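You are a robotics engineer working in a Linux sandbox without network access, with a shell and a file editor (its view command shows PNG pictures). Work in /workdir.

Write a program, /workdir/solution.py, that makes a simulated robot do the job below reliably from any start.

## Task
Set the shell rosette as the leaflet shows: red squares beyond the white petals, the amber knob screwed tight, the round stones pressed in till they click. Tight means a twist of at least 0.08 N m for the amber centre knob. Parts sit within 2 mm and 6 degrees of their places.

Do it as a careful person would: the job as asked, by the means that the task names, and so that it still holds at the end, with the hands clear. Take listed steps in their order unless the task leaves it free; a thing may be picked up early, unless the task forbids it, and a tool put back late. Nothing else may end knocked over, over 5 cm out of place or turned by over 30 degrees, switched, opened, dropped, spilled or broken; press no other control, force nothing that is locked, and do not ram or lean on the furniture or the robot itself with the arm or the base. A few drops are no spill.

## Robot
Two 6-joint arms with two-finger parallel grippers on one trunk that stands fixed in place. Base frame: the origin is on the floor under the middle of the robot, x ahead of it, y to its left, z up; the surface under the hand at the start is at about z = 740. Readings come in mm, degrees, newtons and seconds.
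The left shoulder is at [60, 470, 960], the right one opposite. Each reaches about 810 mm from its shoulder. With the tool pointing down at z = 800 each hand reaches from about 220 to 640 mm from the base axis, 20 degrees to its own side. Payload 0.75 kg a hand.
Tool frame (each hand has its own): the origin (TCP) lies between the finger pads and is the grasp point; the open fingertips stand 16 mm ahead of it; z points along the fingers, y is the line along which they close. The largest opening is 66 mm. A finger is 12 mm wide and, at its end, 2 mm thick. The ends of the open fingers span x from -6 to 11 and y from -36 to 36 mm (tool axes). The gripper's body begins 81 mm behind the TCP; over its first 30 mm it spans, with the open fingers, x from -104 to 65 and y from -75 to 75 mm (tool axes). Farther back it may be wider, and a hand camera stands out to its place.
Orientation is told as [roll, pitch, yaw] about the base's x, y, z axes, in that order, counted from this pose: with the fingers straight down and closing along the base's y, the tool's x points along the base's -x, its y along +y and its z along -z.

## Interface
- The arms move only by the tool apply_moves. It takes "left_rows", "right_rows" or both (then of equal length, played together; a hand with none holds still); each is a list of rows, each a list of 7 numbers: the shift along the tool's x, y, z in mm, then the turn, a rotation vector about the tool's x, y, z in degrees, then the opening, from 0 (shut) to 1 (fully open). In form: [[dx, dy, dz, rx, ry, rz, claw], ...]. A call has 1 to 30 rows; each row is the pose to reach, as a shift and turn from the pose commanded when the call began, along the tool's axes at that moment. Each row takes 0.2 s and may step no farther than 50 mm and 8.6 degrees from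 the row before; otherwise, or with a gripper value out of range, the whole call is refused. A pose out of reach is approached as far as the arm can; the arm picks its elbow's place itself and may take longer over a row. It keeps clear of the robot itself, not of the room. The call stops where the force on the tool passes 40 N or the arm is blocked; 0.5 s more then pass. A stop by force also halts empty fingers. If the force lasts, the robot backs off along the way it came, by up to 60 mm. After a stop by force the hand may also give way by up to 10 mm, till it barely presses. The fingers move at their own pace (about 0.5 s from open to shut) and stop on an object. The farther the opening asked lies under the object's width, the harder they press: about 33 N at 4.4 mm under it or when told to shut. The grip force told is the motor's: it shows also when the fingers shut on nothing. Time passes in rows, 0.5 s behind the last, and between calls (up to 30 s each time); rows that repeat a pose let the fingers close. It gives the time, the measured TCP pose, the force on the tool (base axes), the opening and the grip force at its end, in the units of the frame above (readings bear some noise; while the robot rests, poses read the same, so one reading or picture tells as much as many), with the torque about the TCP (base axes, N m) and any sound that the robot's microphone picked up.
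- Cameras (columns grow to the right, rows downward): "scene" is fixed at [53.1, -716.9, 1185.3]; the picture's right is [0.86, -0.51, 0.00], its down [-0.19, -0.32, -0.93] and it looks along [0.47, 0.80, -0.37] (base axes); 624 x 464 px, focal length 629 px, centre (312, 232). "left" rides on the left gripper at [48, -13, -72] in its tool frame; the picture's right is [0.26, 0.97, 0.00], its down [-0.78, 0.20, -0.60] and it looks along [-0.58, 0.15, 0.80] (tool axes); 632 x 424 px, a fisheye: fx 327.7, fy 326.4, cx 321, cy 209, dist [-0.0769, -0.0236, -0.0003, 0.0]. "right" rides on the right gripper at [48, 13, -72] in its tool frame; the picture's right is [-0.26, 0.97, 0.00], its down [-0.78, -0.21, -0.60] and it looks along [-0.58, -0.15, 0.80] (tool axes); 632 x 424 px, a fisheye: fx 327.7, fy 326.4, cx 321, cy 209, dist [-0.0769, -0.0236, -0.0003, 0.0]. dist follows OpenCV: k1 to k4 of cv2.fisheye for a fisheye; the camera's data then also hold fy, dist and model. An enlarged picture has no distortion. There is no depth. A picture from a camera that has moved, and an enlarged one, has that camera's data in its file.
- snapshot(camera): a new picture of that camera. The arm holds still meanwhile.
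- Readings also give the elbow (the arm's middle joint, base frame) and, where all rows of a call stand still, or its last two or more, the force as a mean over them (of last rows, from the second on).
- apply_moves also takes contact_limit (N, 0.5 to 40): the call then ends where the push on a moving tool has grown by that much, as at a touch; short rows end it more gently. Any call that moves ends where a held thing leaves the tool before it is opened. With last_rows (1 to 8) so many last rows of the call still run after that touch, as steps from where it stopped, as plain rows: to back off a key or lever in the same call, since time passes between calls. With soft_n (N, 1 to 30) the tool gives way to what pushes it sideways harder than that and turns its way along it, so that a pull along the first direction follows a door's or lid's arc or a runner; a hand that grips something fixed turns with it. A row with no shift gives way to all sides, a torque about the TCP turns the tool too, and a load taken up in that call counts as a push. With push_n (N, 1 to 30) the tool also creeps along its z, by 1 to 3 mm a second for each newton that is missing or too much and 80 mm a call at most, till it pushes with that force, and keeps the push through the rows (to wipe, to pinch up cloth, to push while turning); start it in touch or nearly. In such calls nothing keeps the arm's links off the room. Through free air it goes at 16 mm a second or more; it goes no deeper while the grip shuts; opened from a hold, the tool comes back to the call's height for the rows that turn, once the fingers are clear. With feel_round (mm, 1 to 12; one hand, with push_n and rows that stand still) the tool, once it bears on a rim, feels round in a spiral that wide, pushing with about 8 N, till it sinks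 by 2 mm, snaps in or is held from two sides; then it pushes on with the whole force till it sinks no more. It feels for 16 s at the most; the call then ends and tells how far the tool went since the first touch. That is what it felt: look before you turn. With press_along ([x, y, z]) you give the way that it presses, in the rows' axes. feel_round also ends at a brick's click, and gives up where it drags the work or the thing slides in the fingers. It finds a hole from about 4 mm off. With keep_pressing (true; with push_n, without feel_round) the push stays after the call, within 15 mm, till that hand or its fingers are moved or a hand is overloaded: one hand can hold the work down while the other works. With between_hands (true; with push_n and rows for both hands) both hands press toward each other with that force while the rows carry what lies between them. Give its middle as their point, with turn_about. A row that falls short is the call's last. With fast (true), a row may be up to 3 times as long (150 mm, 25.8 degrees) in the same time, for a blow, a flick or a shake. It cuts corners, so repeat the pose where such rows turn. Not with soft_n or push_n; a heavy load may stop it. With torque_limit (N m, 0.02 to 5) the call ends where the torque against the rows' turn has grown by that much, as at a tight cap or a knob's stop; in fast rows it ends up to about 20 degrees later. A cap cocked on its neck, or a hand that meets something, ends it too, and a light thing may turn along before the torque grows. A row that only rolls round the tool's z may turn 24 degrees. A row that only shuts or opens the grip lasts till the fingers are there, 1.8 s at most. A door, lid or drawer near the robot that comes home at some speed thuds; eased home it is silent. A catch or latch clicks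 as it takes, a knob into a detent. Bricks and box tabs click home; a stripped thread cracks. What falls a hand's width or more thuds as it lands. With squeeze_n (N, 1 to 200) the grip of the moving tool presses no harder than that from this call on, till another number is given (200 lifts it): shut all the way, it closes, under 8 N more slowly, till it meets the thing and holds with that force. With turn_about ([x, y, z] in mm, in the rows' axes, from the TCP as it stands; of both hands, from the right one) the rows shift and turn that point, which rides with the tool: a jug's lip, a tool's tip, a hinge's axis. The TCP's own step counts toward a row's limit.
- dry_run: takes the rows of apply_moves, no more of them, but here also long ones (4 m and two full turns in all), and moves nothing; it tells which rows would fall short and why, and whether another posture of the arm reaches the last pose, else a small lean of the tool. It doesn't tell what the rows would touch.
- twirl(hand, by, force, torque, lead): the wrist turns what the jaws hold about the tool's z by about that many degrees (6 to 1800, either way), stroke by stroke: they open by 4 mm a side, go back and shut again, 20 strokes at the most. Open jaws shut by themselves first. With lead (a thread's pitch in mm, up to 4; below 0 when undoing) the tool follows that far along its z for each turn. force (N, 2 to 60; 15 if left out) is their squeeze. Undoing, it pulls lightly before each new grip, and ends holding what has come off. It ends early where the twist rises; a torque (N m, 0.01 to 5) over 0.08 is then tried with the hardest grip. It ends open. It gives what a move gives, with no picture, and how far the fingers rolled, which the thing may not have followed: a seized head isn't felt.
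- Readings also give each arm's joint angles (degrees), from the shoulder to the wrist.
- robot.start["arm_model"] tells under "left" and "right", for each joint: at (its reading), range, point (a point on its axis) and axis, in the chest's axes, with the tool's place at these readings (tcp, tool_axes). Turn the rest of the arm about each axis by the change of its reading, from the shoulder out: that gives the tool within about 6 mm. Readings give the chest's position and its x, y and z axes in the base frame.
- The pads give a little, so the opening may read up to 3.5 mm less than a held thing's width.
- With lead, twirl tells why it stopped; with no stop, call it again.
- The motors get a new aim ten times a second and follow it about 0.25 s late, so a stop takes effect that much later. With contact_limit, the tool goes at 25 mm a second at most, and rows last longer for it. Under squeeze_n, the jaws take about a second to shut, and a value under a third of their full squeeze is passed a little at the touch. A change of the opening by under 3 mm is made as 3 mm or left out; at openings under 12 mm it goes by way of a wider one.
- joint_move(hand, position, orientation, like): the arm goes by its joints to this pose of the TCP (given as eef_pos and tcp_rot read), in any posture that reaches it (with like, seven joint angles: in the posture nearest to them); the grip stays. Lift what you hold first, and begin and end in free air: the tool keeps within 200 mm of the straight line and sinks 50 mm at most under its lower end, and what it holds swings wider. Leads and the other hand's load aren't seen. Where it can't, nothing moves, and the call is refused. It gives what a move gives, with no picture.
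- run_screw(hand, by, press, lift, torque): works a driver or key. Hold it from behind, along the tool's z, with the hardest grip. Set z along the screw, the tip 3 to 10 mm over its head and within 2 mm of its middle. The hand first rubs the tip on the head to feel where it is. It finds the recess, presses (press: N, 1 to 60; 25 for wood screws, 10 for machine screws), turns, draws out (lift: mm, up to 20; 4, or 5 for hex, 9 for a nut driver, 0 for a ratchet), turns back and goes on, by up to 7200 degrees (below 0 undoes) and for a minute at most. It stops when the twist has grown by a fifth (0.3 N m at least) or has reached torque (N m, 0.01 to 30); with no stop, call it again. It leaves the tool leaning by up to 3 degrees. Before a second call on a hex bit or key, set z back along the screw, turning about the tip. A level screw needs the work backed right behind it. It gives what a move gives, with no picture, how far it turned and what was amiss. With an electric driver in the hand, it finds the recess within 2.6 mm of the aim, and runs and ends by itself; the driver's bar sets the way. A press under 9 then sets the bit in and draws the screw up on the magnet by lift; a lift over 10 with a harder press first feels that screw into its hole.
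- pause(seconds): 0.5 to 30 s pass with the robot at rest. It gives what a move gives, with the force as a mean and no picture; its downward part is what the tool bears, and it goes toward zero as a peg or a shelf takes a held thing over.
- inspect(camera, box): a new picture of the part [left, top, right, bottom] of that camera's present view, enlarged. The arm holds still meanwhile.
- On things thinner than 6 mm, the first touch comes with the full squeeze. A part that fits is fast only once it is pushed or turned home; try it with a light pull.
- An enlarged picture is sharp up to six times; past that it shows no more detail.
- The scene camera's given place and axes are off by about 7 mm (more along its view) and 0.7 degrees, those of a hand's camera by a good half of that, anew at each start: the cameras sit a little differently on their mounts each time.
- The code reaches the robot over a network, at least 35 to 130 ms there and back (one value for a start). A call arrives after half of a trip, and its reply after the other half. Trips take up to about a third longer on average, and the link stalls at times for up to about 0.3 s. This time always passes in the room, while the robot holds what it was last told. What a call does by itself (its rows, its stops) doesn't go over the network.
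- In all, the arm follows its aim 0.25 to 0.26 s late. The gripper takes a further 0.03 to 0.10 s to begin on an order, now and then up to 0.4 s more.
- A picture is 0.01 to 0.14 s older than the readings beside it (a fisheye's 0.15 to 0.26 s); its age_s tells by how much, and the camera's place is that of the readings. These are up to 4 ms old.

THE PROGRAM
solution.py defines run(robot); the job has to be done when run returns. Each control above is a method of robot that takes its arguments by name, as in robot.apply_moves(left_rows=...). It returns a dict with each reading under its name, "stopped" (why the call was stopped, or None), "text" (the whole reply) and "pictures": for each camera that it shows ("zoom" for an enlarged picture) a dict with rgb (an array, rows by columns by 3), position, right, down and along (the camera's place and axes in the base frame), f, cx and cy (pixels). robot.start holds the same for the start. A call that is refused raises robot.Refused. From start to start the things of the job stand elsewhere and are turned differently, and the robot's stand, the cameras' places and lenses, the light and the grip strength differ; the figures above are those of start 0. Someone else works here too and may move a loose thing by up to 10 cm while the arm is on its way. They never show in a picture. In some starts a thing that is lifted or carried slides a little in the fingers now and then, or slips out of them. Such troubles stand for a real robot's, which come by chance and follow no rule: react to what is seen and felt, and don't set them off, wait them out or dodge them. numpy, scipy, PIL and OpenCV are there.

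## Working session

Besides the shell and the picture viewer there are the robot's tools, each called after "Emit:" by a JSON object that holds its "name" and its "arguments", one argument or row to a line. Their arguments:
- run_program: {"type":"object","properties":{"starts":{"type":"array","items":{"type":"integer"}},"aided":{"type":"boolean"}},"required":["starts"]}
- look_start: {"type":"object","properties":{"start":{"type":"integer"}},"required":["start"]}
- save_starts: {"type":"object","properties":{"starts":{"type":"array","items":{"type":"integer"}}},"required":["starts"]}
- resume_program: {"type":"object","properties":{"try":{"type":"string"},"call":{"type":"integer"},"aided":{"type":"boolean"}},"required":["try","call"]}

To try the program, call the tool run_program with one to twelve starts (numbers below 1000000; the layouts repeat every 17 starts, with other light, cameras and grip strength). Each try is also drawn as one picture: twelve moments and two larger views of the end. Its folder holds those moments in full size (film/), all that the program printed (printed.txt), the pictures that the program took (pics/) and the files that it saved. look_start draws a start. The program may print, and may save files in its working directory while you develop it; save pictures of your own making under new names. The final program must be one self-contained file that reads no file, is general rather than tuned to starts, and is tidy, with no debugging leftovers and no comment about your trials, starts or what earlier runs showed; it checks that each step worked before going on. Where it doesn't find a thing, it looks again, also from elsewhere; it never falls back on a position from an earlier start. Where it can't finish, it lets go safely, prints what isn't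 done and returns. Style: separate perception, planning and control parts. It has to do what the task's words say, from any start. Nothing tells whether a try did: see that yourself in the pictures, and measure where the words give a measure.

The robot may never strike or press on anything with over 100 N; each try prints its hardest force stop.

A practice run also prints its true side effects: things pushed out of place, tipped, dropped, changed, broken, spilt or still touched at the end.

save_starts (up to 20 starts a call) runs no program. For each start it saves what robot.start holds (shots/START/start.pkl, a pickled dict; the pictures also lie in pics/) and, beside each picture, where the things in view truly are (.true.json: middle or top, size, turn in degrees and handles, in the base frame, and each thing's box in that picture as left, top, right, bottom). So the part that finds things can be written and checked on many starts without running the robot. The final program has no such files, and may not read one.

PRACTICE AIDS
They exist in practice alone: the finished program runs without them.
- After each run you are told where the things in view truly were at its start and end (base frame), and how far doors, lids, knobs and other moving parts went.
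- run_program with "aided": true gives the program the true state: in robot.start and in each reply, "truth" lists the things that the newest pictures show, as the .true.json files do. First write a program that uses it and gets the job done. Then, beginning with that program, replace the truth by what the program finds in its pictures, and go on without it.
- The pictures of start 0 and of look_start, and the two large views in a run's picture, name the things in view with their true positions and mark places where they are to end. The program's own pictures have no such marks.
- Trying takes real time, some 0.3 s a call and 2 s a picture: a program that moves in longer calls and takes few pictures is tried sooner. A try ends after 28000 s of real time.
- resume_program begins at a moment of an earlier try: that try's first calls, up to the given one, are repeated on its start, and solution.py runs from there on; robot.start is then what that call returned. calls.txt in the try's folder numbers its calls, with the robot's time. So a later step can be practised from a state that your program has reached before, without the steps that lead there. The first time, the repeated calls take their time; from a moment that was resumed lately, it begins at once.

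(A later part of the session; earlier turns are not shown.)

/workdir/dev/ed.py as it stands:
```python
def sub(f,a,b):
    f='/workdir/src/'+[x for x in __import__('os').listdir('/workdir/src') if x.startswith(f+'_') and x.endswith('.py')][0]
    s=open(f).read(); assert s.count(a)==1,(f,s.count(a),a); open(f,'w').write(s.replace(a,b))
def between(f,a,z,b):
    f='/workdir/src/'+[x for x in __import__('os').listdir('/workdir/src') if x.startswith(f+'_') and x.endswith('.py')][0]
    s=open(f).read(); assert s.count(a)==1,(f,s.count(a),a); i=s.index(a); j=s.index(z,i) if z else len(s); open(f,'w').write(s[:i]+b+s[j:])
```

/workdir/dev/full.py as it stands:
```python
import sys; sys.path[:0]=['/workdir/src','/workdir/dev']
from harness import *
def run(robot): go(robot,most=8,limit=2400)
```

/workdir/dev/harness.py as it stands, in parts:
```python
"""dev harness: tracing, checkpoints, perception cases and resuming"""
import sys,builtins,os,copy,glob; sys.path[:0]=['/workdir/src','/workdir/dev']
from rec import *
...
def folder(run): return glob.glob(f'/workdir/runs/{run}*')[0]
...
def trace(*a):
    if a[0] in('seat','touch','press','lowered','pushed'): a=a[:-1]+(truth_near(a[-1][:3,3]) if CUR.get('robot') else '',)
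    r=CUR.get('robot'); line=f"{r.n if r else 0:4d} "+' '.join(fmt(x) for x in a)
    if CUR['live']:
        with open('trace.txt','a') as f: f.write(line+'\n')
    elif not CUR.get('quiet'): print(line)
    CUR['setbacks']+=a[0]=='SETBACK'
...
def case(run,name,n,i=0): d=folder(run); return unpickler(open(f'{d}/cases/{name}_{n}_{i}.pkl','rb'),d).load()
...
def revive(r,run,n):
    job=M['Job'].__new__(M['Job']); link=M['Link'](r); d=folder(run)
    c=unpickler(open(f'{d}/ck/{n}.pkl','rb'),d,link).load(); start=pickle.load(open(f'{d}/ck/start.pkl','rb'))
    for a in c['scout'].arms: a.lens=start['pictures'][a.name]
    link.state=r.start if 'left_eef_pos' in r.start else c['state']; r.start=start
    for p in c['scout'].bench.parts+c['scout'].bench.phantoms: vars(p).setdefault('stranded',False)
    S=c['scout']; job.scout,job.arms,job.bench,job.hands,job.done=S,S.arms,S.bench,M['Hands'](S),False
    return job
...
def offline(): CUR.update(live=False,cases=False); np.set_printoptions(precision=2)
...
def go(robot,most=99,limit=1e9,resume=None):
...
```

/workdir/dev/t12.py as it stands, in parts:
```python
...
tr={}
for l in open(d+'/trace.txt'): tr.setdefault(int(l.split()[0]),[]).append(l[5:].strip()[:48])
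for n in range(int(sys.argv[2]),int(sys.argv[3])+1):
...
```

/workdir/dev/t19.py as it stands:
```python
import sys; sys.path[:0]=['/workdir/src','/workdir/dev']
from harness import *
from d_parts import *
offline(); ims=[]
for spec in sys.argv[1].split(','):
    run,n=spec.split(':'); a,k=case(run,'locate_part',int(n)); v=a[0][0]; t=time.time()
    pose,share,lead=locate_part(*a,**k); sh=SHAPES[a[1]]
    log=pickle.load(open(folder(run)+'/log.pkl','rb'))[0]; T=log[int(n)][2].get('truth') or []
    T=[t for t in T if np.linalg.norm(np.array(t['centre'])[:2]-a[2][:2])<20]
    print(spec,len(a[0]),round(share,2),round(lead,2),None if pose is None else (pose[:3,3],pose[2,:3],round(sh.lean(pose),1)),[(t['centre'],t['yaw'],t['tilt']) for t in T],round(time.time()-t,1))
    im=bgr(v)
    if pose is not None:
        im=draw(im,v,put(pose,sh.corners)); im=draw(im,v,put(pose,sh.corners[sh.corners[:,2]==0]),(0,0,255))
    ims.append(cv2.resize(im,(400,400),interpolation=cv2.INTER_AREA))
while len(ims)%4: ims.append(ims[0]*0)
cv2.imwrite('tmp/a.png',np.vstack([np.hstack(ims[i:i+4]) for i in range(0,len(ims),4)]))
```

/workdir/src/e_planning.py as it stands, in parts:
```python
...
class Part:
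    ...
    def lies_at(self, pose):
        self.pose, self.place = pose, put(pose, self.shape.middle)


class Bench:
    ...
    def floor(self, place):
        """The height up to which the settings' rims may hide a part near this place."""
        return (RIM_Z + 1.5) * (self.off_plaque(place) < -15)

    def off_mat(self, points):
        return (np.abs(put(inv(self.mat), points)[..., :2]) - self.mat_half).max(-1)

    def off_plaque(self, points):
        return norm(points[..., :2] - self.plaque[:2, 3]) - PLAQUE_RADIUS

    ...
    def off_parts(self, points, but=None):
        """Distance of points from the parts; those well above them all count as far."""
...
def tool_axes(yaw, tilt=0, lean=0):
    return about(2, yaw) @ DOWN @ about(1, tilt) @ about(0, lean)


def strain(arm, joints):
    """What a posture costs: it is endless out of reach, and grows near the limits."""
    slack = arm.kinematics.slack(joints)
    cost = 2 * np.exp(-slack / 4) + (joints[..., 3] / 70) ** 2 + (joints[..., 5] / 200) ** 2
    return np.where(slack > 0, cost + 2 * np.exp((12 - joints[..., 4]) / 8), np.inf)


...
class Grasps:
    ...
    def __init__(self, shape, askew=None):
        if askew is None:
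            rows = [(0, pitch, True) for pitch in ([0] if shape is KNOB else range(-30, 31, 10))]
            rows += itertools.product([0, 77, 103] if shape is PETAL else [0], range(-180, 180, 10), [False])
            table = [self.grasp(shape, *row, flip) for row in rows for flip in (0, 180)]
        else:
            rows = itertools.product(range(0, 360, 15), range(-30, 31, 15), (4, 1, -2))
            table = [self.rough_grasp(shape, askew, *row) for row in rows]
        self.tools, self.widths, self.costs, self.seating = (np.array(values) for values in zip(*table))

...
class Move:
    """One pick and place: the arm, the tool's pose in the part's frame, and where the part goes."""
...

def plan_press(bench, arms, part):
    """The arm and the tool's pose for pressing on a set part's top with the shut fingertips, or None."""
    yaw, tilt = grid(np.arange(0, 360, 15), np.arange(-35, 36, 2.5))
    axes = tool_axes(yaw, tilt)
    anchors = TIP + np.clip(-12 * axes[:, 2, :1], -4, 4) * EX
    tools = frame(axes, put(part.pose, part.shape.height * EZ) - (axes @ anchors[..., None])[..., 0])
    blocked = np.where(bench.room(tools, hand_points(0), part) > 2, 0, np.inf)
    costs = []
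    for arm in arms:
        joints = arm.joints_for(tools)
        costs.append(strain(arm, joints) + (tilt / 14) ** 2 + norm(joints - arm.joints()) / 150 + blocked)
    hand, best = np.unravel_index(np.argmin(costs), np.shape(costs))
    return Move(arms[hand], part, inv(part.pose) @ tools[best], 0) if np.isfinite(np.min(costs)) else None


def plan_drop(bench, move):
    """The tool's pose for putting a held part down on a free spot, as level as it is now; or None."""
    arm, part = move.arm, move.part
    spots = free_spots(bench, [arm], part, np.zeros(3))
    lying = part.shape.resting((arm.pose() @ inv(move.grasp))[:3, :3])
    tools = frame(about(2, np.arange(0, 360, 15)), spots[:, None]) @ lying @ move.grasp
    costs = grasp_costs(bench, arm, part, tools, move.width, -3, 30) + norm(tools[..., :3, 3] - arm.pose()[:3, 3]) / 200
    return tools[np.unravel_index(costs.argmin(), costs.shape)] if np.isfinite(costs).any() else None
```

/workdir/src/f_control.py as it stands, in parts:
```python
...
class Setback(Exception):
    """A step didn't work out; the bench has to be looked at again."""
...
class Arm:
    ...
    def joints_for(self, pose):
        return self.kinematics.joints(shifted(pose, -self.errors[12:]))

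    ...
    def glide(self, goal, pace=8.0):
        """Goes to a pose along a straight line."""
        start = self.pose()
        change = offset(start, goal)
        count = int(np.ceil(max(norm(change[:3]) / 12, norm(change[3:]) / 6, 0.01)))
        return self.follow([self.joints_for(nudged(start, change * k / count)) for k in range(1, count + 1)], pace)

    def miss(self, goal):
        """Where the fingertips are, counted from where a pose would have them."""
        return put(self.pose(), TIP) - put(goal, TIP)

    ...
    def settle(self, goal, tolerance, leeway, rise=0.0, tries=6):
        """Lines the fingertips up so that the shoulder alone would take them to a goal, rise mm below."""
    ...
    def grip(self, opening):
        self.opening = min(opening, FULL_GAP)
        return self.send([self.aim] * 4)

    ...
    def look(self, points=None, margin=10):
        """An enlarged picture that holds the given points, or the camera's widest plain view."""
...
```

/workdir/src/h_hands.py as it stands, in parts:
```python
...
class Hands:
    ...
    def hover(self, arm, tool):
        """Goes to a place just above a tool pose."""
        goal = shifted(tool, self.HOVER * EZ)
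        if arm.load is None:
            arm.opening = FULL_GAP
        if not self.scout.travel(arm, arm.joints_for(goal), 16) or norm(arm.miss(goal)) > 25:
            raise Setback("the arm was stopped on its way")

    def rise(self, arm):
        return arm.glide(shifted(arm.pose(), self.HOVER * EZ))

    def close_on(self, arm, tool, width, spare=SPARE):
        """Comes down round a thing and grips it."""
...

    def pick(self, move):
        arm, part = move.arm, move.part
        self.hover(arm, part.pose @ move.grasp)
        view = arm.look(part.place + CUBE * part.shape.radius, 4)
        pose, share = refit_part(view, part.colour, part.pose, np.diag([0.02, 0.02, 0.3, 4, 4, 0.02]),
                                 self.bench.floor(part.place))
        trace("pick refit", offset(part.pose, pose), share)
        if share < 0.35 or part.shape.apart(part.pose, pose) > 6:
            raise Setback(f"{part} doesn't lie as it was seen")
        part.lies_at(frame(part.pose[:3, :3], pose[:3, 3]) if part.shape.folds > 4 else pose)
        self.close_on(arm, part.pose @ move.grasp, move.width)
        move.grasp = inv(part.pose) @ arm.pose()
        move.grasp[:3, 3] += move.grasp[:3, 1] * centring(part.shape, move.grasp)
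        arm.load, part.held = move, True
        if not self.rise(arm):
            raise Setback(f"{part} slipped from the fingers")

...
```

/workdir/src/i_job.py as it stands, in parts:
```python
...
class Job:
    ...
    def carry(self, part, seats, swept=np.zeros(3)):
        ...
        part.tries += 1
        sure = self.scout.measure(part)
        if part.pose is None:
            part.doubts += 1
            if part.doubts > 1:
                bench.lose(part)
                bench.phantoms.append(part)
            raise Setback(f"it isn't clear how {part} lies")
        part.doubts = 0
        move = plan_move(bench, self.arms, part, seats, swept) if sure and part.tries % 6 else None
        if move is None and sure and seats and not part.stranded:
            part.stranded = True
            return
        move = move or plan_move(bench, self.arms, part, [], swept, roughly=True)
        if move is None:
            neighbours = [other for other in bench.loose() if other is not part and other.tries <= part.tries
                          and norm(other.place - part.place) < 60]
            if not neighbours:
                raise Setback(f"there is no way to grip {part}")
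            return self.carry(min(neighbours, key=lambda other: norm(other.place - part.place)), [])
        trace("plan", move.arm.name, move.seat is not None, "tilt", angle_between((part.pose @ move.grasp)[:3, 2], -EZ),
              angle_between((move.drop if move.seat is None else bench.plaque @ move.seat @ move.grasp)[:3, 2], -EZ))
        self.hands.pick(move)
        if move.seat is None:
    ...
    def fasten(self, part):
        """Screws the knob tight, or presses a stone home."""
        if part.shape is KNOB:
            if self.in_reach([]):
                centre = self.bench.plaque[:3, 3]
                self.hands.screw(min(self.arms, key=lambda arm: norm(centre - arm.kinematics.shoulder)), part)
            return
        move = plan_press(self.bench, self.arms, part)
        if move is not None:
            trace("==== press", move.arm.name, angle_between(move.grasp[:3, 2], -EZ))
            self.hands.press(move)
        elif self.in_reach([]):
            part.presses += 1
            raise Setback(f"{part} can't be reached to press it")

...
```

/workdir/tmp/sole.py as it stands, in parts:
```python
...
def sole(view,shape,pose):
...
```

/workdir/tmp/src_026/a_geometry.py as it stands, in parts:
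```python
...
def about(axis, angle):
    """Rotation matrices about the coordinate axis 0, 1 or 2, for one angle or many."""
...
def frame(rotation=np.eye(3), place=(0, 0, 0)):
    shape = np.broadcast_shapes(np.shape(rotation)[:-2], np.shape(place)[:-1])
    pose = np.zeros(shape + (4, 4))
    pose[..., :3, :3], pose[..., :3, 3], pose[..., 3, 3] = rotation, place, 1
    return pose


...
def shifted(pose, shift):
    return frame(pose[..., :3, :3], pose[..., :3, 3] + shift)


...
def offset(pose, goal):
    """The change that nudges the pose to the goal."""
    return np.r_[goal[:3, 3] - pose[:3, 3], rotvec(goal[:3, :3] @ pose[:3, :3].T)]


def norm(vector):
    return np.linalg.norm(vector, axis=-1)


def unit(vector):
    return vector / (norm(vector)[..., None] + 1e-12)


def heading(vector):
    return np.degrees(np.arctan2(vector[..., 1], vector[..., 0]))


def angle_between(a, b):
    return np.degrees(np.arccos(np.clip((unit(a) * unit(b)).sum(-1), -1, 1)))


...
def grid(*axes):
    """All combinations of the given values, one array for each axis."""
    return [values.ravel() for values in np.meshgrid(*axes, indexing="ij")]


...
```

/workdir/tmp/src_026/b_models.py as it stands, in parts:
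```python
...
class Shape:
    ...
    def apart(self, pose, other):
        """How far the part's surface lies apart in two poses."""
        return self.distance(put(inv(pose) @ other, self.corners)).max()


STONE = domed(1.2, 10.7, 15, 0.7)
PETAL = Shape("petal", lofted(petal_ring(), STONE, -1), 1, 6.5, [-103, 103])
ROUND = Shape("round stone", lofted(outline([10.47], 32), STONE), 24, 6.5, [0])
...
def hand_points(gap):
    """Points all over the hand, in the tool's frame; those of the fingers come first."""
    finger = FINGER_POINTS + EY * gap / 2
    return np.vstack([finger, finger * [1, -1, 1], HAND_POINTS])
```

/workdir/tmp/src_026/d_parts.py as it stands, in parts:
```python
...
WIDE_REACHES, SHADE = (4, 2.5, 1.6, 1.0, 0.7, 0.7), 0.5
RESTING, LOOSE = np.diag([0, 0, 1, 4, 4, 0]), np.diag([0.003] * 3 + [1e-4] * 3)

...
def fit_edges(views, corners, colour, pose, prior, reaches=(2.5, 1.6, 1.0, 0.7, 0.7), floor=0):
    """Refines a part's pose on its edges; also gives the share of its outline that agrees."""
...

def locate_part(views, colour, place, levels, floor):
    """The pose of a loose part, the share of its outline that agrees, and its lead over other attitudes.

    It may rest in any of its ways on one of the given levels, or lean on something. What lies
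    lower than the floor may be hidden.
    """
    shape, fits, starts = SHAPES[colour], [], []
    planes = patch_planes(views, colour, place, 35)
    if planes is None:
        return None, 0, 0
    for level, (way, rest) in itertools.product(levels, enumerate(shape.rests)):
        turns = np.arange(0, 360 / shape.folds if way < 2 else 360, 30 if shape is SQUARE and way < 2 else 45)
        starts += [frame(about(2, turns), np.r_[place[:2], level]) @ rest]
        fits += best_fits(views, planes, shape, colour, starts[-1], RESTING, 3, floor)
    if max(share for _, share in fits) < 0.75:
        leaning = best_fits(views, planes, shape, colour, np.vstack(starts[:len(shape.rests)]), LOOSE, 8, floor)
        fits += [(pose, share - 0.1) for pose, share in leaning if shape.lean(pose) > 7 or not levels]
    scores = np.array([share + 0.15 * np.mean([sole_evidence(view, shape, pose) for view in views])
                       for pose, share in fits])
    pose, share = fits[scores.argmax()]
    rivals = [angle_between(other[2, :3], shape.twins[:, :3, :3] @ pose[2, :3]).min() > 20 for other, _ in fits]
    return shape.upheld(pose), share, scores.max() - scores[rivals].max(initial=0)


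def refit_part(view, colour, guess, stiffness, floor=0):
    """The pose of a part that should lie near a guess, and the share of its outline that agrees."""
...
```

View /workdir/tmp/a.png

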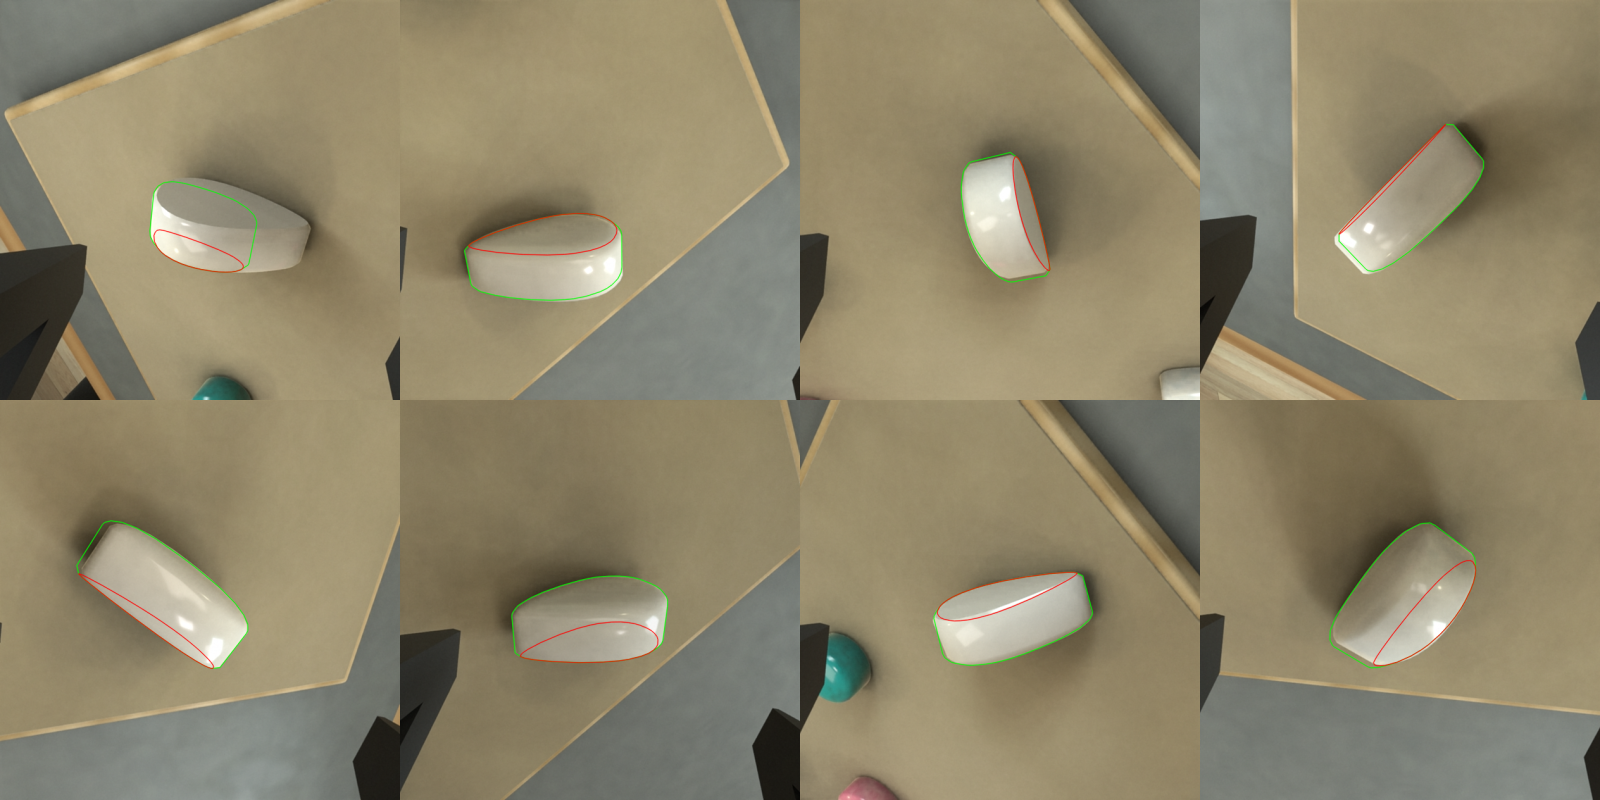

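```bash
cd /workdir; cat > dev/t20.py <<'E'
import sys; sys.path[:0]=['/workdir/src','/workdir/dev']
from harness import *
from d_parts import *
offline()
for d in sorted(glob.glob('/workdir/runs/02[3-9]*')):
    run=os.path.basename(d); last=-99
    if not os.path.exists(d+'/trace.txt'): continue
    for l in open(d+'/trace.txt'):
        w=l.replace('[',' ').replace(']',' ').split()
        if len(w)>11 and w[1]=='measure' and w[2] in('white','pink') and abs(float(w[11]))<0.6:
            n=int(w[0])
            try: a,k=case(run,'locate_part',n)
            except Exception as e: continue
            pose,share,lead=locate_part(*a,**k)
            if pose is None: continue
            fits=[fit_edges(a[0],PETAL.corners,a[1],p,(p,LOOSE),WIDE_REACHES) for p in (pose@frame(about(2,t)) for t in(-12,0,12))]
            p,s=max(fits,key=lambda f:f[1]); print(run,n,len(a[0]),round(share,2),round(s,2),'flank',round(float(heading(-p[2,:3])),1),round(p[2,2],2),'z',round(put(p,PETAL.corners)[:,2].min(),1))
E
python3 dev/t20.py
```

```text
Traceback (most recent call last):
  File "/workdir/dev/t20.py", line 14, in <module>
    pose,share,lead=locate_part(*a,**k)
                    ~~~~~~~~~~~^^^^^^^^
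  File "/workdir/dev/harness.py", line 53, in g
    return f(*a,**k)
TypeError: locate_part() missing 1 required positional argument: 'floor'
```

```bash
cd /workdir; sed -i 's/            pose,share,lead=locate_part(\*a,\*\*k)/            a=(*a,0)[:5]; pose,share,lead=locate_part(*a,**k)/' dev/t20.py; python3 dev/t20.py
```

```text
024_start1 441 1 0.53 0.65 flank -130.6 0.53 z 764.0
024_start5 308 1 0.34 0.55 flank 168.5 -0.49 z 770.2
024_start5 458 1 0.54 0.67 flank -134.2 0.47 z 762.8
024_start5 469 1 0.5 0.62 flank 176.0 0.3 z 761.9
024_start5 540 1 0.62 0.73 flank -128.3 -0.13 z 768.5
026_start0 343 1 0.33 0.59 flank 120.7 -0.34 z 764.4
026_start0 346 2 0.46 0.63 flank -108.8 -0.02 z 751.7
026_start0 348 3 0.42 0.92 flank 108.4 -0.0 z 752.2
026_start0 350 2 0.4 0.95 flank 108.4 -0.0 z 752.2
026_start0 356 1 0.68 0.97 flank 109.3 0.0 z 751.5
026_start0 359 2 0.47 0.94 flank 108.6 -0.01 z 752.5
026_start0 361 3 0.42 0.9 flank 108.5 -0.0 z 752.3
026_start0 363 2 0.48 0.95 flank 108.5 0.01 z 751.7
026_start0 379 1 0.66 0.98 flank 94.3 0.01 z 751.0
026_start0 385 1 0.87 0.97 flank 92.3 0.01 z 752.2
026_start0 388 2 0.83 0.93 flank 93.3 0.01 z 751.7
026_start0 405 1 0.59 0.77 flank 145.1 0.46 z 746.5
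026_start0 408 2 0.51 0.96 flank 108.4 -0.01 z 752.2
026_start0 410 1 0.52 0.97 flank 109.0 -0.01 z 752.2
026_start0 412 2 0.52 0.94 flank 108.6 0.01 z 751.9
026_start0 594 2 0.38 0.86 flank -108.6 0.01 z 750.9
026_start0 596 2 0.53 0.88 flank -108.4 -0.01 z 750.5
026_start0 612 1 0.66 0.76 flank -72.4 0.23 z 745.4
026_start0 644 1 0.58 0.97 flank -108.9 0.01 z 751.7
026_start0 646 2 0.42 0.92 flank -108.5 0.0 z 751.6
026_start0 649 2 0.49 0.89 flank -108.5 0.01 z 751.5
026_start0 685 2 0.34 0.92 flank -108.7 0.01 z 751.6
026_start0 687 2 0.56 0.95 flank -108.4 -0.01 z 751.1
026_start0 723 1 0.65 0.96 flank -108.8 0.01 z 751.0
026_start8 379 1 0.53 0.97 flank 108.8 0.0 z 751.1
026_start8 381 2 0.39 0.92 flank 108.5 0.0 z 750.3
026_start8 384 2 0.53 0.92 flank 108.4 0.01 z 750.0
026_start8 561 2 0.32 0.93 flank -108.6 0.01 z 752.1
026_start8 563 2 0.59 0.91 flank -108.0 0.0 z 750.6
026_start8 565 3 0.5 0.9 flank -108.3 0.0 z 750.9
026_start8 648 2 0.36 0.85 flank 108.5 0.0 z 751.1
026_start8 651 2 0.64 0.91 flank 107.7 -0.0 z 751.6
026_start9 370 1 0.53 0.96 flank 108.6 0.01 z 752.0
026_start9 488 1 0.66 0.76 flank 109.4 -0.06 z 753.2
026_start9 493 2 0.39 0.84 flank -108.4 0.01 z 752.1
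026_start9 496 2 0.4 0.46 flank 107.5 -0.02 z 751.2
026_start9 518 2 0.46 0.63 flank 107.8 -0.04 z 751.4
026_start9 521 3 0.48 0.84 flank -107.7 0.01 z 750.7
```

```bash
cd /workdir; cat > /tmp/e.py <<'E'
from ed import *
sub('b','1, 6.5, [-103, 103])','1, 6.5, [-93, 93, -108.5, 108.5])')
sub('e','[0, 77, 103] if shape is PETAL','[0, 90] if shape is PETAL')
between('e','def plan_press(','def plan_drop','''def plan_touch(bench, arms, part, spot, stroke=np.zeros(3)):
    """The arm and the tool's pose that put the shut fingertips at a spot, with room for a stroke; or None."""
    yaw, tilt = grid(np.arange(0, 360, 15), np.arange(-35, 36, 2.5))
    axes, points = tool_axes(yaw, tilt), hand_points(0)
    anchors = TIP + np.clip(-12 * axes[:, 2, :1], -4, 4) * EX
    tools = frame(axes, spot - (axes @ anchors[..., None])[..., 0])
    free = bench.room(shifted(tools, stroke), points, part) > 2
    if stroke.any():
        free &= bench.room(tools, points) > 2
    costs = []
    for arm in arms:
        joints = arm.joints_for(tools)
        effort = np.maximum(strain(arm, joints), strain(arm, arm.joints_for(shifted(tools, stroke))))
        costs.append(np.where(free, effort + (tilt / 14) ** 2 + norm(joints - arm.joints()) / 150, np.inf))
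    hand, best = np.unravel_index(np.argmin(costs), np.shape(costs))
    return Move(arms[hand], part, inv(part.pose) @ tools[best], 0) if np.isfinite(np.min(costs)) else None


def plan_topple(bench, arms, part):
    """The touch, and the stroke, that tip a stone from its side onto its sole; the touch may be None."""
    shape, forward = part.shape, unit(part.pose[:3, 2] * [-1, -1, 0])
    heights = put(part.pose, shape.corners)[:, 2]
    landing, stroke = part.place + 17 * forward, (shape.height + 10) * forward
    room = min(bench.off_parts(landing[None], part)[0], bench.off_plaque(landing)) - shape.radius
    if room < 0 or abs(heights.min() - MAT_Z) > 4 or bench.off_mat(landing) > -14:
        return None, stroke
    spot = np.r_[(put(part.pose, [-3 * (shape is PETAL), 0, 0]) - stroke)[:2], MAT_Z + 0.7 * np.ptp(heights)]
    return plan_touch(bench, arms, part, spot, stroke), stroke


''')
sub('i','''        move = plan_press(self.bench, self.arms, part)''','''        move = plan_touch(self.bench, self.arms, part, put(part.pose, part.shape.height * EZ))''')
sub('i','''        part.doubts = 0
        move = plan_move''','''        part.doubts = 0
        if sure and seats and part.shape is not KNOB and abs(part.pose[2, 2]) < 0.15 and part.tries % 5:
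            move, stroke = plan_topple(bench, self.arms, part)
            if move is not None:
                trace("plan topple", move.arm.name, angle_between((part.pose @ move.grasp)[:3, 2], -EZ))
                return self.hands.topple(move, stroke)
            sure = part.shape is not PETAL
        move = plan_move''')
between('h','    def pick(self, move):','        self.close_on(arm, part.pose @ move.grasp, move.width)','''    def approach(self, move):
        """Hovers over a loose part, and sees exactly where it lies."""
        arm, part = move.arm, move.part
        self.hover(arm, part.pose @ move.grasp)
        view = arm.look(part.place + CUBE * part.shape.radius, 4)
        pose, share = refit_part(view, part.colour, part.pose, np.diag([0.02, 0.02, 0.3, 4, 4, 0.02]),
                                 self.bench.floor(part.place))
        trace("pick refit", offset(part.pose, pose), share)
        if share < 0.35 or part.shape.apart(part.pose, pose) > 6:
            raise Setback(f"{part} doesn't lie as it was seen")
        part.lies_at(frame(part.pose[:3, :3], pose[:3, 3]) if part.shape.folds > 4 else pose)

    def topple(self, move, stroke):
        """Nudges a stone that lies on its side with the shut fingertips, so that it tips onto its sole."""
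        arm, part = move.arm, move.part
        self.approach(move)
        tool = part.pose @ move.grasp
        arm.grip(0)
        arm.glide(shifted(tool, 10 * EZ))
        arm.settle(tool, 1.5, 1.8)
        trace("topple from", arm.miss(tool))
        arm.glide(shifted(tool, stroke), 5)
        trace("topple to", arm.miss(shifted(tool, stroke)))
        part.place, part.pose = part.place + 0.7 * stroke, None
        self.rise(arm)

    def pick(self, move):
        arm, part = move.arm, move.part
        self.approach(move)
''')
E
cd dev; PYTHONPATH=. python3 /tmp/e.py; cd ..;  python3 dev/t19.py 026_start0:343,026_start0:346,026_start0:348,026_start0:356,026_start0:379,026_start0:385,026_start0:405,026_start0:410; sed -n 112,119p runs/026_start8/trace.txt | cut -c1-140; sed -n 176,186p runs/026_start8/trace.txt | cut -c1-140; cat dev/pic.py; python3 dev/pic.py 026_start8 278,397,403,405 4 0.6
```

```text
026_start0:343 1 0.46 0.04 (array([345.46, 301.12, 760.89]), array([0.32, 0.95, 0.  ]), np.float64(0.0)) [([355.0, 305.0, 760.0], 149.0, 90)] 0.4
026_start0:346 2 0.77 0.18 (array([354.22, 312.93, 761.27]), array([ 0.32, -0.95,  0.  ]), np.float64(0.0)) [] 0.4
026_start0:348 3 0.82 0.28 (array([353.85, 311.91, 761.48]), array([ 0.32, -0.95,  0.  ]), np.float64(0.1)) [([355.0, 305.0, 760.0], 149.0, 90)] 0.5
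026_start0:356 1 0.73 0.12 (array([352.45, 313.32, 760.79]), array([ 0.32, -0.95,  0.  ]), np.float64(0.1)) [([355.0, 305.0, 760.0], 149.0, 90)] 0.5
026_start0:379 1 0.74 0.23 (array([353.32, 314.37, 761.26]), array([ 0.05, -1.  ,  0.  ]), np.float64(0.1)) [([353.0, 306.0, 760.0], 144.0, 90)] 0.4
026_start0:385 1 0.67 0.14 (array([347.4 , 303.59, 761.03]), array([0.61, 0.43, 0.67]), np.float64(48.3)) [([353.0, 306.0, 760.0], 144.0, 90)] 0.4
026_start0:405 1 0.62 0.03 (array([342.73, 312.24, 758.92]), array([ 0.64, -0.58,  0.51]), np.float64(41.2)) [([353.0, 311.0, 760.0], -120.0, 90)] 0.4
026_start0:410 1 0.67 0.2 (array([342.23, 315.78, 760.82]), array([ 0.32, -0.95,  0.  ]), np.float64(0.1)) [([353.0, 311.0, 760.0], -120.0, 90)] 0.4
 269 tighten 4.24 330.00 26.20
 270 tighten 7.51 320.00 26.60
 273 ==== white [355.1 295.2 757.7] 0 3
 275 measure white 1 0.93 0.18 [354.4 297.9 764.8] [-0.0 -0.0 -1.0] 0.03
 275 plan left False tilt 40.00 34.00
 278 pick refit [0.0 0.0 0.0 0.0 0.0 0.0] 0
 278 SETBACK the white petal doesn't lie as it was seen
 280 found plaque [-0.6 2.0 0.0 0.0 0.0 -0.9]
 387 pick refit [-0.3 -3.2 -0.6 0.0 0.0 -0.7] 0.74
 388 settled 0 [-0.1 0.4 0.0] 0.42
 393 settled 5 [0.3 -0.7 0.0] -0.52
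 394 shut 36.00 39.10 [1.3 -0.2 -0.4]
 397 in hand [0.0 0.0 0.0 0.0 0.0 0.0] 0
 399 down [1.4 -0.4 0.4]
 401 ==== white [354.4 297.9 758.1] 1 2
 403 measure: no patch
 405 measure: no patch
 405 SETBACK the white petal isn't where it was seen
 407 found plaque [-0.1 0.9 0.0 0.0 0.0 -0.1]
import sys,glob; sys.path.insert(0,'/workdir/dev')
from mont import mont
# usage: pic.py run n1,n2,.. cols scale
d=glob.glob(f'/workdir/runs/{sys.argv[1]}*')[0]
mont([f'{d}/v/{n}.png' for n in sys.argv[2].split(',')],int(sys.argv[3]),'/workdir/tmp/a.png',float(sys.argv[4]))
```

View /workdir/tmp/a.png

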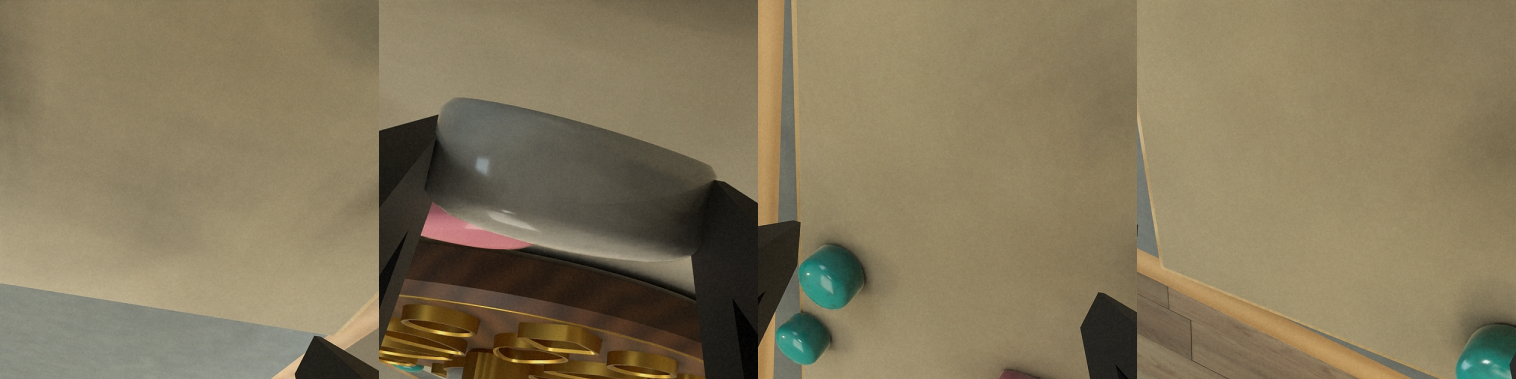

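```bash
cd /workdir; cat > /tmp/e.py <<'E'
from ed import *
sub('d','''        if planes is None:
            return guess, 0
        rough = fit_patches''','''        if planes is None:
            pose, share = fit_edges([view], shape.corners, colour, guess, prior, WIDE_REACHES, floor)
            return pose, share - 0.2
        rough = fit_patches''')
sub('d','np.diag([0, 0, 1, 4, 4, 0])','np.diag([0, 0, 0.4, 4, 4, 0])')
E
cd dev; PYTHONPATH=. python3 /tmp/e.py; cd ..; sed -i "s/    S=c\['scout'\]; job.scout/    c['scout'].bench.lost=list(c['scout'].bench.lost) if isinstance(c['scout'].bench.lost,list) else []\n    S=c['scout']; job.scout/" dev/harness.py; python3 dev/t19.py 026_start0:343,026_start0:385,026_start0:405,026_start0:410; python3 - <<'E'
import sys; sys.path[:0]=['/workdir/src','/workdir/dev']
from harness import *
from d_parts import *
offline(); a,k=case('026_start8','refit_part',397); print(refit_part(*a,**k)[1])
for run,n in (('026_start0',341),('026_start8',377),('026_start6',552),('026_start14',846),('026_start9',368)):
    print(run,os.path.exists(f'{folder(run)}/ck/{n}.pkl'))
E
cat > solution.py <<'E'
import sys; sys.path[:0]=['/workdir/src','/workdir/dev']
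from harness import *
def run(robot): go(robot,most=3,limit=200,resume=('026_start0',341))
E
```

```text
026_start0:343 1 0.73 0.08 (array([352.96, 312.53, 761.83]), array([ 0.32, -0.95, -0.  ]), np.float64(0.0)) [([355.0, 305.0, 760.0], 149.0, 90)] 0.4
026_start0:385 1 0.67 0.0 (array([347.4 , 303.59, 761.03]), array([0.61, 0.43, 0.67]), np.float64(48.3)) [([353.0, 306.0, 760.0], 144.0, 90)] 0.4
026_start0:405 1 0.69 0.07 (array([342.  , 313.98, 761.47]), array([ 0.32, -0.95, -0.  ]), np.float64(0.1)) [([353.0, 311.0, 760.0], -120.0, 90)] 0.5
026_start0:410 1 0.8 0.38 (array([342.24, 315.47, 761.39]), array([ 0.32, -0.95,  0.  ]), np.float64(0.1)) [([353.0, 311.0, 760.0], -120.0, 90)] 0.3
0.2767097287573067
026_start0 True
026_start8 True
026_start6 True
026_start14 True
026_start9 True
```

Emit:
{"name": "resume_program", "arguments": {
  "try": "026_start0",
  "call": 341,
  "aided": true
}}

```text
start 0: the program ran to its end; ended at 1290 s after 312 calls; force stops 0; side effects: none; picture: runs/027_start0/film.png
truly, at the start (base frame, mm): round plaque middle [480.0, 35.0, 764.0], turned -91.0 degrees; white shell petal middle [447.0, 304.0, 757.0], turned 28.0 degrees; red square stone middle [499.0, -203.0, 757.0], turned 156.0 degrees; pink shell petal middle [375.0, 183.0, 757.0], turned 178.0 degrees; blue square stone middle [390.0, -97.0, 757.0], turned -70.0 degrees; white shell petal middle [358.0, 278.0, 757.0], turned -176.0 degrees; red square stone middle [383.0, -266.0, 757.0], turned -121.0 degrees; pink shell petal middle [551.0, 190.0, 757.0], turned -59.0 degrees; blue square stone middle [553.0, -134.0, 757.0], turned -77.0 degrees; white shell petal middle [581.0, 249.0, 757.0], turned 47.0 degrees; red square stone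 middle [516.0, -313.0, 747.0], turned -7.0 degrees; pink shell petal middle [435.0, 211.0, 757.0], turned -24.0 degrees; blue square stone middle [462.0, -116.0, 757.0], turned 70.0 degrees; teal round stone middle [324.0, 237.0, 757.0], turned -94.0 degrees; teal round stone middle [321.0, 150.0, 757.0], turned -91.0 degrees; teal round stone middle [289.0, 108.0, 757.0], turned 10.0 degrees
truly, at the end (base frame, mm): round plaque middle [435.0, 74.0, 764.0], turned -90.0 degrees; white shell petal middle [478.0, 75.0, 777.0], turned 0.0 degrees; red square stone middle [498.0, -202.0, 757.0], turned 157.0 degrees; pink shell petal middle [456.0, 112.0, 777.0], turned 60.0 degrees; blue square stone middle [389.0, -96.0, 757.0], turned -70.0 degrees; white shell petal middle [414.0, 38.0, 777.0], turned -121.0 degrees; red square stone middle [383.0, -265.0, 757.0], turned -121.0 degrees; pink shell petal middle [457.0, 38.0, 777.0], turned -60.0 degrees; blue square stone middle [552.0, -134.0, 757.0], turned -77.0 degrees; white shell petal middle [414.0, 112.0, 777.0], turned 121.0 degrees; red square stone middle [516.0, -313.0, 747.0], turned -7.0 degrees; pink shell petal middle [392.0, 75.0, 777.0], turned -180.0 degrees; blue square stone middle [461.0, -115.0, 757.0], turned 70.0 degrees; teal round stone middle [369.0, 112.0, 777.0], turned -92.0 degrees; teal round stone middle [435.0, 150.0, 777.0], turned -82.0 degrees; teal round stone middle [370.0, 36.0, 777.0], turned 14.0 degrees
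enough
real 206
```

```bash
cd /workdir; cut -c1-130 runs/027_start0/trace.txt
```

```text
 341 ==== white [351.9 307.9 762.9] 1 2
 343 measure white 1 0.82 0.36 [355.2 312.7 761.6] [0.3 -0.9 -0.0] 0.02
 343 plan topple left 0.00
 345 pick refit [-0.2 0.2 0.6 -0.0 -0.0 0.1] 0.95
 348 settled 1 [-1.4 0.9 0.0] 0.76
 348 topple from [-1.0 0.7 0.8]
 349 topple to [0.4 0.2 -0.4]
 350 ==== white [360.5 322.1 762.2] 2 2
 352 measure white 1 0.80 0.14 [359.0 321.2 751.1] [0.0 0.0 1.0] 0.03
 352 plan left True tilt 10.03 10.00
 354 pick refit [-0.8 -0.2 1.1 -0.0 0.0 -0.1] 0.86
 355 settled 0 [-0.4 0.4 0.0] -0.40
 356 settled 1 [-0.5 0.5 0.0] 0.34
 357 shut 20.50 22.40 [0.3 0.0 -0.1]
 360 in hand [0.7 -0.2 -0.2 -0.0 1.5 0.1] 0.87
 360 plaque [0.4 0.1 0.0 -0.1 0.6 -0.1]
 362 settled 1 [0.0 0.3 0.0] -0.72
 363 lowered [0.1 -0.1 1.8] 5.50 TRUE z 778 tilt 1
 366 ==== press left 0.00
 368 plaque [0.1 0.3 0.4 -0.0 0.6 -0.0]
 368 seat white [-0.0 0.1 1.2 -0.8 0.5 -0.5] 0.40 TRUE z 777 tilt 0
 371 settled 1 [-0.1 -0.1 0.0] 0.58
 372 touch [0.1 -0.5 0.3] 3.60 TRUE z 777 tilt 0
 373 press 5 [0.0 -0.3 -0.2] 10.40 TRUE z 777 tilt 0
 376 stock white [448.3 315.9 757.7] 0.30
 376 ==== white [448.3 315.9 757.7] 0 1
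 378 measure white 1 0.89 0.25 [449.9 306.6 751.0] [-0.0 -0.0 1.0] 0.00
 378 plan left True tilt 10.00 10.00
 380 pick refit [-0.5 -0.2 0.6 -0.0 -0.0 -0.1] 0.90
 381 settled 0 [-0.5 -0.3 0.0] 1.15
 383 settled 2 [1.0 -0.1 0.0] 0.57
 384 shut 20.50 22.40 [1.2 -0.4 0.6]
 387 in hand [0.5 -0.2 -0.5 0.0 0.0 -0.0] 0.90
 387 plaque [-0.1 0.0 0.5 0.1 0.6 0.0]
 389 settled 1 [0.2 -0.1 0.0] -0.65
 390 lowered [-0.8 -0.0 1.2] 5.70 TRUE z 777 tilt 0
 393 ==== press left 2.50
 395 plaque [-0.1 -0.1 0.6 0.2 0.7 0.0]
 395 seat white [-0.4 0.3 0.8 -0.5 0.3 -0.3] 0.83 TRUE z 777 tilt 0
 399 settled 2 [-0.0 -0.4 0.0] -3.11
 400 touch [0.2 -0.3 -0.2] 4.30 TRUE z 777 tilt 0
 401 press 5 [0.2 -0.3 -0.5] 13.40 TRUE z 777 tilt 0
 402 ==== pink [549.5 190.0 757.7] 0 3
 404 measure pink 1 0.89 0.22 [548.6 191.8 750.7] [0.0 0.0 1.0] 0.02
 404 plan left True tilt 10.01 10.00
 406 pick refit [0.0 0.2 0.1 0.0 0.0 0.3] 0.89
 407 settled 0 [-0.8 0.4 0.0] -2.30
 408 settled 1 [0.0 0.2 0.0] 0.40
 409 shut 20.50 22.40 [0.0 0.3 -0.3]
 412 in hand [0.1 -0.2 -0.5 0.0 1.0 0.0] 0.86
 412 plaque [0.1 0.5 0.2 0.4 0.4 -0.0]
 414 settled 1 [-0.3 -0.2 0.0] 0.23
 415 lowered [-0.2 -0.1 4.6] 8.90 TRUE z 780 tilt 1
 416 pushed [-0.8 1.0 1.4] 6.70 TRUE z 777 tilt 0
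 419 ==== press left 5.00
 421 plaque [-0.1 0.2 -0.1 0.4 0.3 -0.0]
 421 seat pink [0.5 0.9 1.0 -0.7 1.5 -6.0] 0.64 TRUE z 777 tilt 0
 425 settled 2 [0.1 -0.7 0.0] -1.76
 426 touch [0.6 -0.6 0.1] 4.50 TRUE z 777 tilt 0
 427 press 5 [0.6 -0.5 -0.2] 11.50 TRUE z 777 tilt 0
 428 ==== pink [370.5 185.3 757.7] 0 2
 430 measure pink 1 0.85 0.22 [370.8 184.1 750.7] [-0.0 -0.0 1.0] 0.00
 430 plan left True tilt 20.00 20.00
 433 pick refit [1.3 0.3 1.1 0.0 -0.0 0.1] 0.88
 434 settled 0 [-1.0 1.0 0.0] -1.77
 435 settled 1 [-0.4 0.5 0.0] 0.00
 436 shut 20.50 22.40 [0.4 -0.9 0.1]
 441 in hand [1.6 0.0 -0.6 -0.0 1.8 0.2] 0.80
 441 plaque [0.1 -0.8 0.5 -0.1 0.5 -0.1]
 446 settled 4 [0.8 0.2 0.0] 0.67
 447 lowered [-0.1 0.2 2.0] 5.90 TRUE z 778 tilt 1
 450 ==== press left 0.00
 452 plaque [0.0 0.0 0.6 0.1 0.6 0.1]
 452 seat pink [0.1 0.0 0.8 -0.0 -0.0 0.2] 0.75 TRUE z 777 tilt 0
 455 settled 1 [-0.1 -0.4 0.0] -0.70
 456 touch [-0.1 -0.2 -0.2] 6.40 TRUE z 777 tilt 0
 457 press 5 [-0.1 -0.2 -0.4] 15.00 TRUE z 777 tilt 0
 458 ==== pink [432.3 211.3 757.7] 0 1
 460 measure pink 1 0.81 0.18 [432.1 211.3 750.8] [0.0 0.0 1.0] 0.00
 460 plan left True tilt 0.00 0.00
 462 pick refit [-0.0 0.7 0.7 -0.0 0.0 0.2] 0.91
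 464 settled 1 [-0.5 0.6 0.0] -1.79
 465 settled 1 [0.7 -0.3 0.0] 1.24
 466 shut 20.50 22.40 [1.2 -0.5 0.9]
 470 in hand [0.7 -0.2 -0.8 0.0 1.4 0.2] 0.82
 470 plaque [0.7 0.4 0.5 -0.1 0.0 0.0]
 472 settled 1 [-0.1 0.5 0.0] -0.32
 473 lowered [0.4 0.5 1.4] 3.70 TRUE z 777 tilt 0
 476 ==== press left 0.00
 478 plaque [0.1 -0.0 0.5 -0.0 0.0 -0.1]
 478 seat pink [0.3 -0.5 1.0 0.8 -0.6 -4.7] 0.62 TRUE z 777 tilt 0
 481 settled 1 [0.1 -0.3 0.0] 0.24
 482 touch [0.8 -0.7 0.3] 3.80 TRUE z 777 tilt 0
 483 press 5 [0.9 -0.8 -0.0] 12.60 TRUE z 777 tilt 0
 484 ==== teal [318.3 150.5 757.7] 0 6
 486 measure teal 1 0.89 0.38 [319.0 150.7 750.1] [0.0 0.0 1.0] 0.00
 486 plan left True tilt 0.00 0.00
 489 pick refit [-0.2 0.3 0.4 -0.0 0.0 -0.1] 0.93
 490 settled 0 [0.5 -0.7 0.0] -0.81
 491 settled 1 [-0.6 0.8 -0.0] 0.66
 492 shut 19.30 20.90 [0.5 0.5 0.7]
 495 in hand [0.6 -0.1 -1.8 -0.0 0.6 0.0] 0.92
 495 plaque [-0.6 0.3 0.1 0.4 0.3 -0.0]
 501 settled 5 [-0.3 0.5 0.0] 2.96
 502 lowered [0.6 -0.0 4.1] 6.80 TRUE z 781 tilt 1
 503 pushed [-0.5 0.0 1.8] 5.40 TRUE z 779 tilt 1
 506 ==== press left 0.00
 508 plaque [-0.2 0.2 -0.5 0.4 0.4 0.0]
 508 seat teal [0.1 -0.1 1.0 0.1 0.1 0.2] 0.81 TRUE z 779 tilt 0
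 511 settled 1 [-0.1 -0.3 0.0] -0.28
 512 touch [1.1 -0.3 1.4] 5.70 TRUE z 779 tilt 0
 513 !! snap 
 513 press 10 [0.7 -0.0 0.1] 11.70 TRUE z 777 tilt 0
 514 ==== teal [320.3 238.6 757.7] 0 5
 516 measure teal 1 0.92 0.36 [320.8 237.6 750.2] [0.0 -0.0 1.0] 0.00
 516 plan left True tilt 0.00 0.00
 518 pick refit [0.0 0.5 1.1 0.0 0.0 -0.2] 0.82
 519 settled 0 [-0.7 -0.1 -0.0] -1.54
 520 settled 1 [-0.7 0.6 0.0] 0.76
 521 shut 19.10 20.90 [0.8 -0.4 0.4]
 524 in hand [-0.6 -0.2 -1.1 -0.0 1.0 0.0] 0.98
 524 plaque [-0.2 -0.3 -0.0 0.4 0.5 0.0]
 527 settled 2 [-0.2 -0.5 0.0] 0.11
 528 lowered [0.3 -0.1 3.5] 10.90 TRUE z 780 tilt 2
 529 pushed [-0.6 0.6 1.8] 9.30 TRUE z 778 tilt 2
 532 ==== press left 0.00
 534 plaque [0.2 0.6 0.0 0.4 0.5 -0.0]
 534 seat teal [0.2 -0.2 1.0 0.3 0.1 0.0] 0.77 TRUE z 779 tilt 0
 537 settled 1 [0.4 -0.6 0.0] 0.08
 538 touch [1.1 -1.3 1.5] 7.60 TRUE z 779 tilt 0
 539 !! snap 
 539 press 10 [1.1 -0.7 0.3] 17.50 TRUE z 777 tilt 1
 540 ==== teal [285.9 110.5 757.7] 0 4
 542 measure teal 1 0.90 0.34 [286.7 109.1 750.3] [0.0 0.0 1.0] 0.01
 542 plan left True tilt 0.01 0.00
 544 pick refit [-0.5 0.7 -0.1 -0.0 -0.0 -0.0] 0.94
 545 settled 0 [-0.6 -0.8 0.0] 0.41
 546 settled 1 [0.5 0.0 0.0] -0.33
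 547 shut 19.10 20.90 [0.1 -0.4 -0.4]
 550 in hand [-0.6 -0.1 -2.1 -0.0 0.6 0.0] 0.86
 550 plaque [0.3 -0.3 0.7 0.4 0.3 -0.0]
 552 settled 1 [-0.0 -0.4 0.0] -0.61
 553 lowered [1.5 -1.8 5.5] 8.90 TRUE z 782 tilt 1
 554 pushed [-1.5 1.4 1.7] 5.00 TRUE z 779 tilt 1
 557 ==== press left 0.00
 559 plaque [-0.8 0.7 0.1 0.4 0.3 -0.5]
 559 seat teal [0.2 -0.2 0.9 0.2 0.1 -0.2] 0.77 TRUE z 779 tilt 0
 562 settled 1 [-0.2 -0.2 0.0] 0.02
 563 touch [0.2 -1.0 1.5] 6.50 TRUE z 779 tilt 0
 564 !! snap 
 564 press 10 [0.2 -1.2 0.4] 13.50 TRUE z 777 tilt 0
 565 ==== teal [282.9 1.8 757.7] 0 3
 567 measure teal 1 0.90 0.29 [281.6 2.3 750.4] [0.0 0.0 1.0] 0.00
 567 plan left True tilt 0.00 0.00
 569 pick refit [-0.1 0.2 0.4 0.0 -0.0 -0.1] 0.94
 570 settled 0 [-0.3 0.7 0.0] -0.81
 572 settled 2 [0.6 -0.8 0.0] 0.28
 573 shut 19.40 20.90 [0.9 -2.4 0.2]
 576 in hand [-1.4 -0.1 -0.9 -0.0 1.1 0.0] 0.79
 576 plaque [0.1 -0.1 0.3 0.2 0.4 0.1]
 580 settled 3 [0.0 -0.3 0.0] 3.02
 581 lowered [1.3 -1.1 5.2] 6.60 
 582 pushed [-1.0 0.4 2.1] 6.20 
 585 ==== press left 2.50
 587 plaque [-0.4 0.1 0.2 0.3 0.5 0.3]
 587 seat teal [0.3 0.0 1.2 -0.2 0.4 -0.0] 0.68 
 591 settled 2 [0.0 0.5 -0.0] 0.68
 592 touch [0.3 0.5 0.9] 4.40 
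 593 !! snap 
 593 press 10 [0.2 0.9 -0.4] 15.00 
 594 ==== teal [320.6 -77.3 757.7] 0 2
 599 measure teal 1 0.92 0.41 [317.6 -76.9 749.6] [0.0 -0.0 1.0] 0.00
 599 plan right True tilt 10.00 10.00
 601 pick refit [0.2 -0.3 -0.0 -0.0 -0.0 -0.1] 0.91
 603 settled 1 [-0.7 -0.7 0.0] 0.32
 604 settled 1 [0.3 -0.2 0.0] 0.96
 605 shut 19.30 20.90 [1.7 0.3 0.5]
 608 in hand [-0.3 0.2 -0.7 -0.0 -0.8 0.0] 0.89
 608 plaque [-0.8 0.2 -0.4 0.1 -0.0 0.0]
 612 settled 3 [-0.0 0.6 0.0] -0.83
 613 lowered [1.0 1.9 5.6] 7.70 
 614 pushed [-0.7 -1.4 2.2] 9.10 
 617 ==== press right 7.50
 619 plaque [-0.0 -0.2 -0.7 0.2 0.0 0.0]
 619 seat teal [0.1 0.1 1.2 -0.1 0.0 -0.3] 0.76 
 623 settled 2 [-0.6 0.3 0.0] 4.32
 624 touch [0.6 0.4 0.8] 3.60 
 625 !! snap 
 625 press 10 [0.2 -0.4 -0.6] 10.80 
 626 ==== teal [252.2 -54.5 757.7] 0 1
 628 measure teal 1 0.85 0.20 [248.8 -56.7 754.7] [0.0 0.0 -1.0] 0.00
 628 plan right False tilt 40.00 34.00
 631 pick refit [0.3 -1.1 0.0 0.0 0.0 -0.3] 0.91
 632 settled 0 [1.2 -0.5 0.0] 0.02
 634 settled 2 [0.5 0.9 0.0] 1.09
 635 shut 19.40 20.90 [0.7 1.4 1.6]
 639 in hand [-0.8 0.1 -0.2 0.0 -0.7 0.0] 0.94
 641 down [-0.7 -1.1 -0.3]
 644 ==== teal [323.8 -51.7 760.9] 1 1
 646 measure teal 1 0.86 0.58 [333.2 -54.4 760.5] [1.0 -0.0 0.0] 0.01
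 646 plan topple right 0.00
 648 pick refit [-0.1 -0.5 0.2 -0.0 0.0 -0.9] 0.97
 651 settled 1 [-0.9 0.4 0.0] 1.14
 651 topple from [-0.6 0.8 1.1]
 652 topple to [0.6 -0.5 -0.8]
```

```bash
cd /workdir; sed -i 's/most=8,limit=2400/most=14,limit=3000/' dev/full.py; cp dev/full.py solution.py; rm -rf tmp/src_028; cp -r src tmp/src_028; df -h /workdir | tail -1
```

```text
/dev/vda        252G  5.5G   76G   7% /
```

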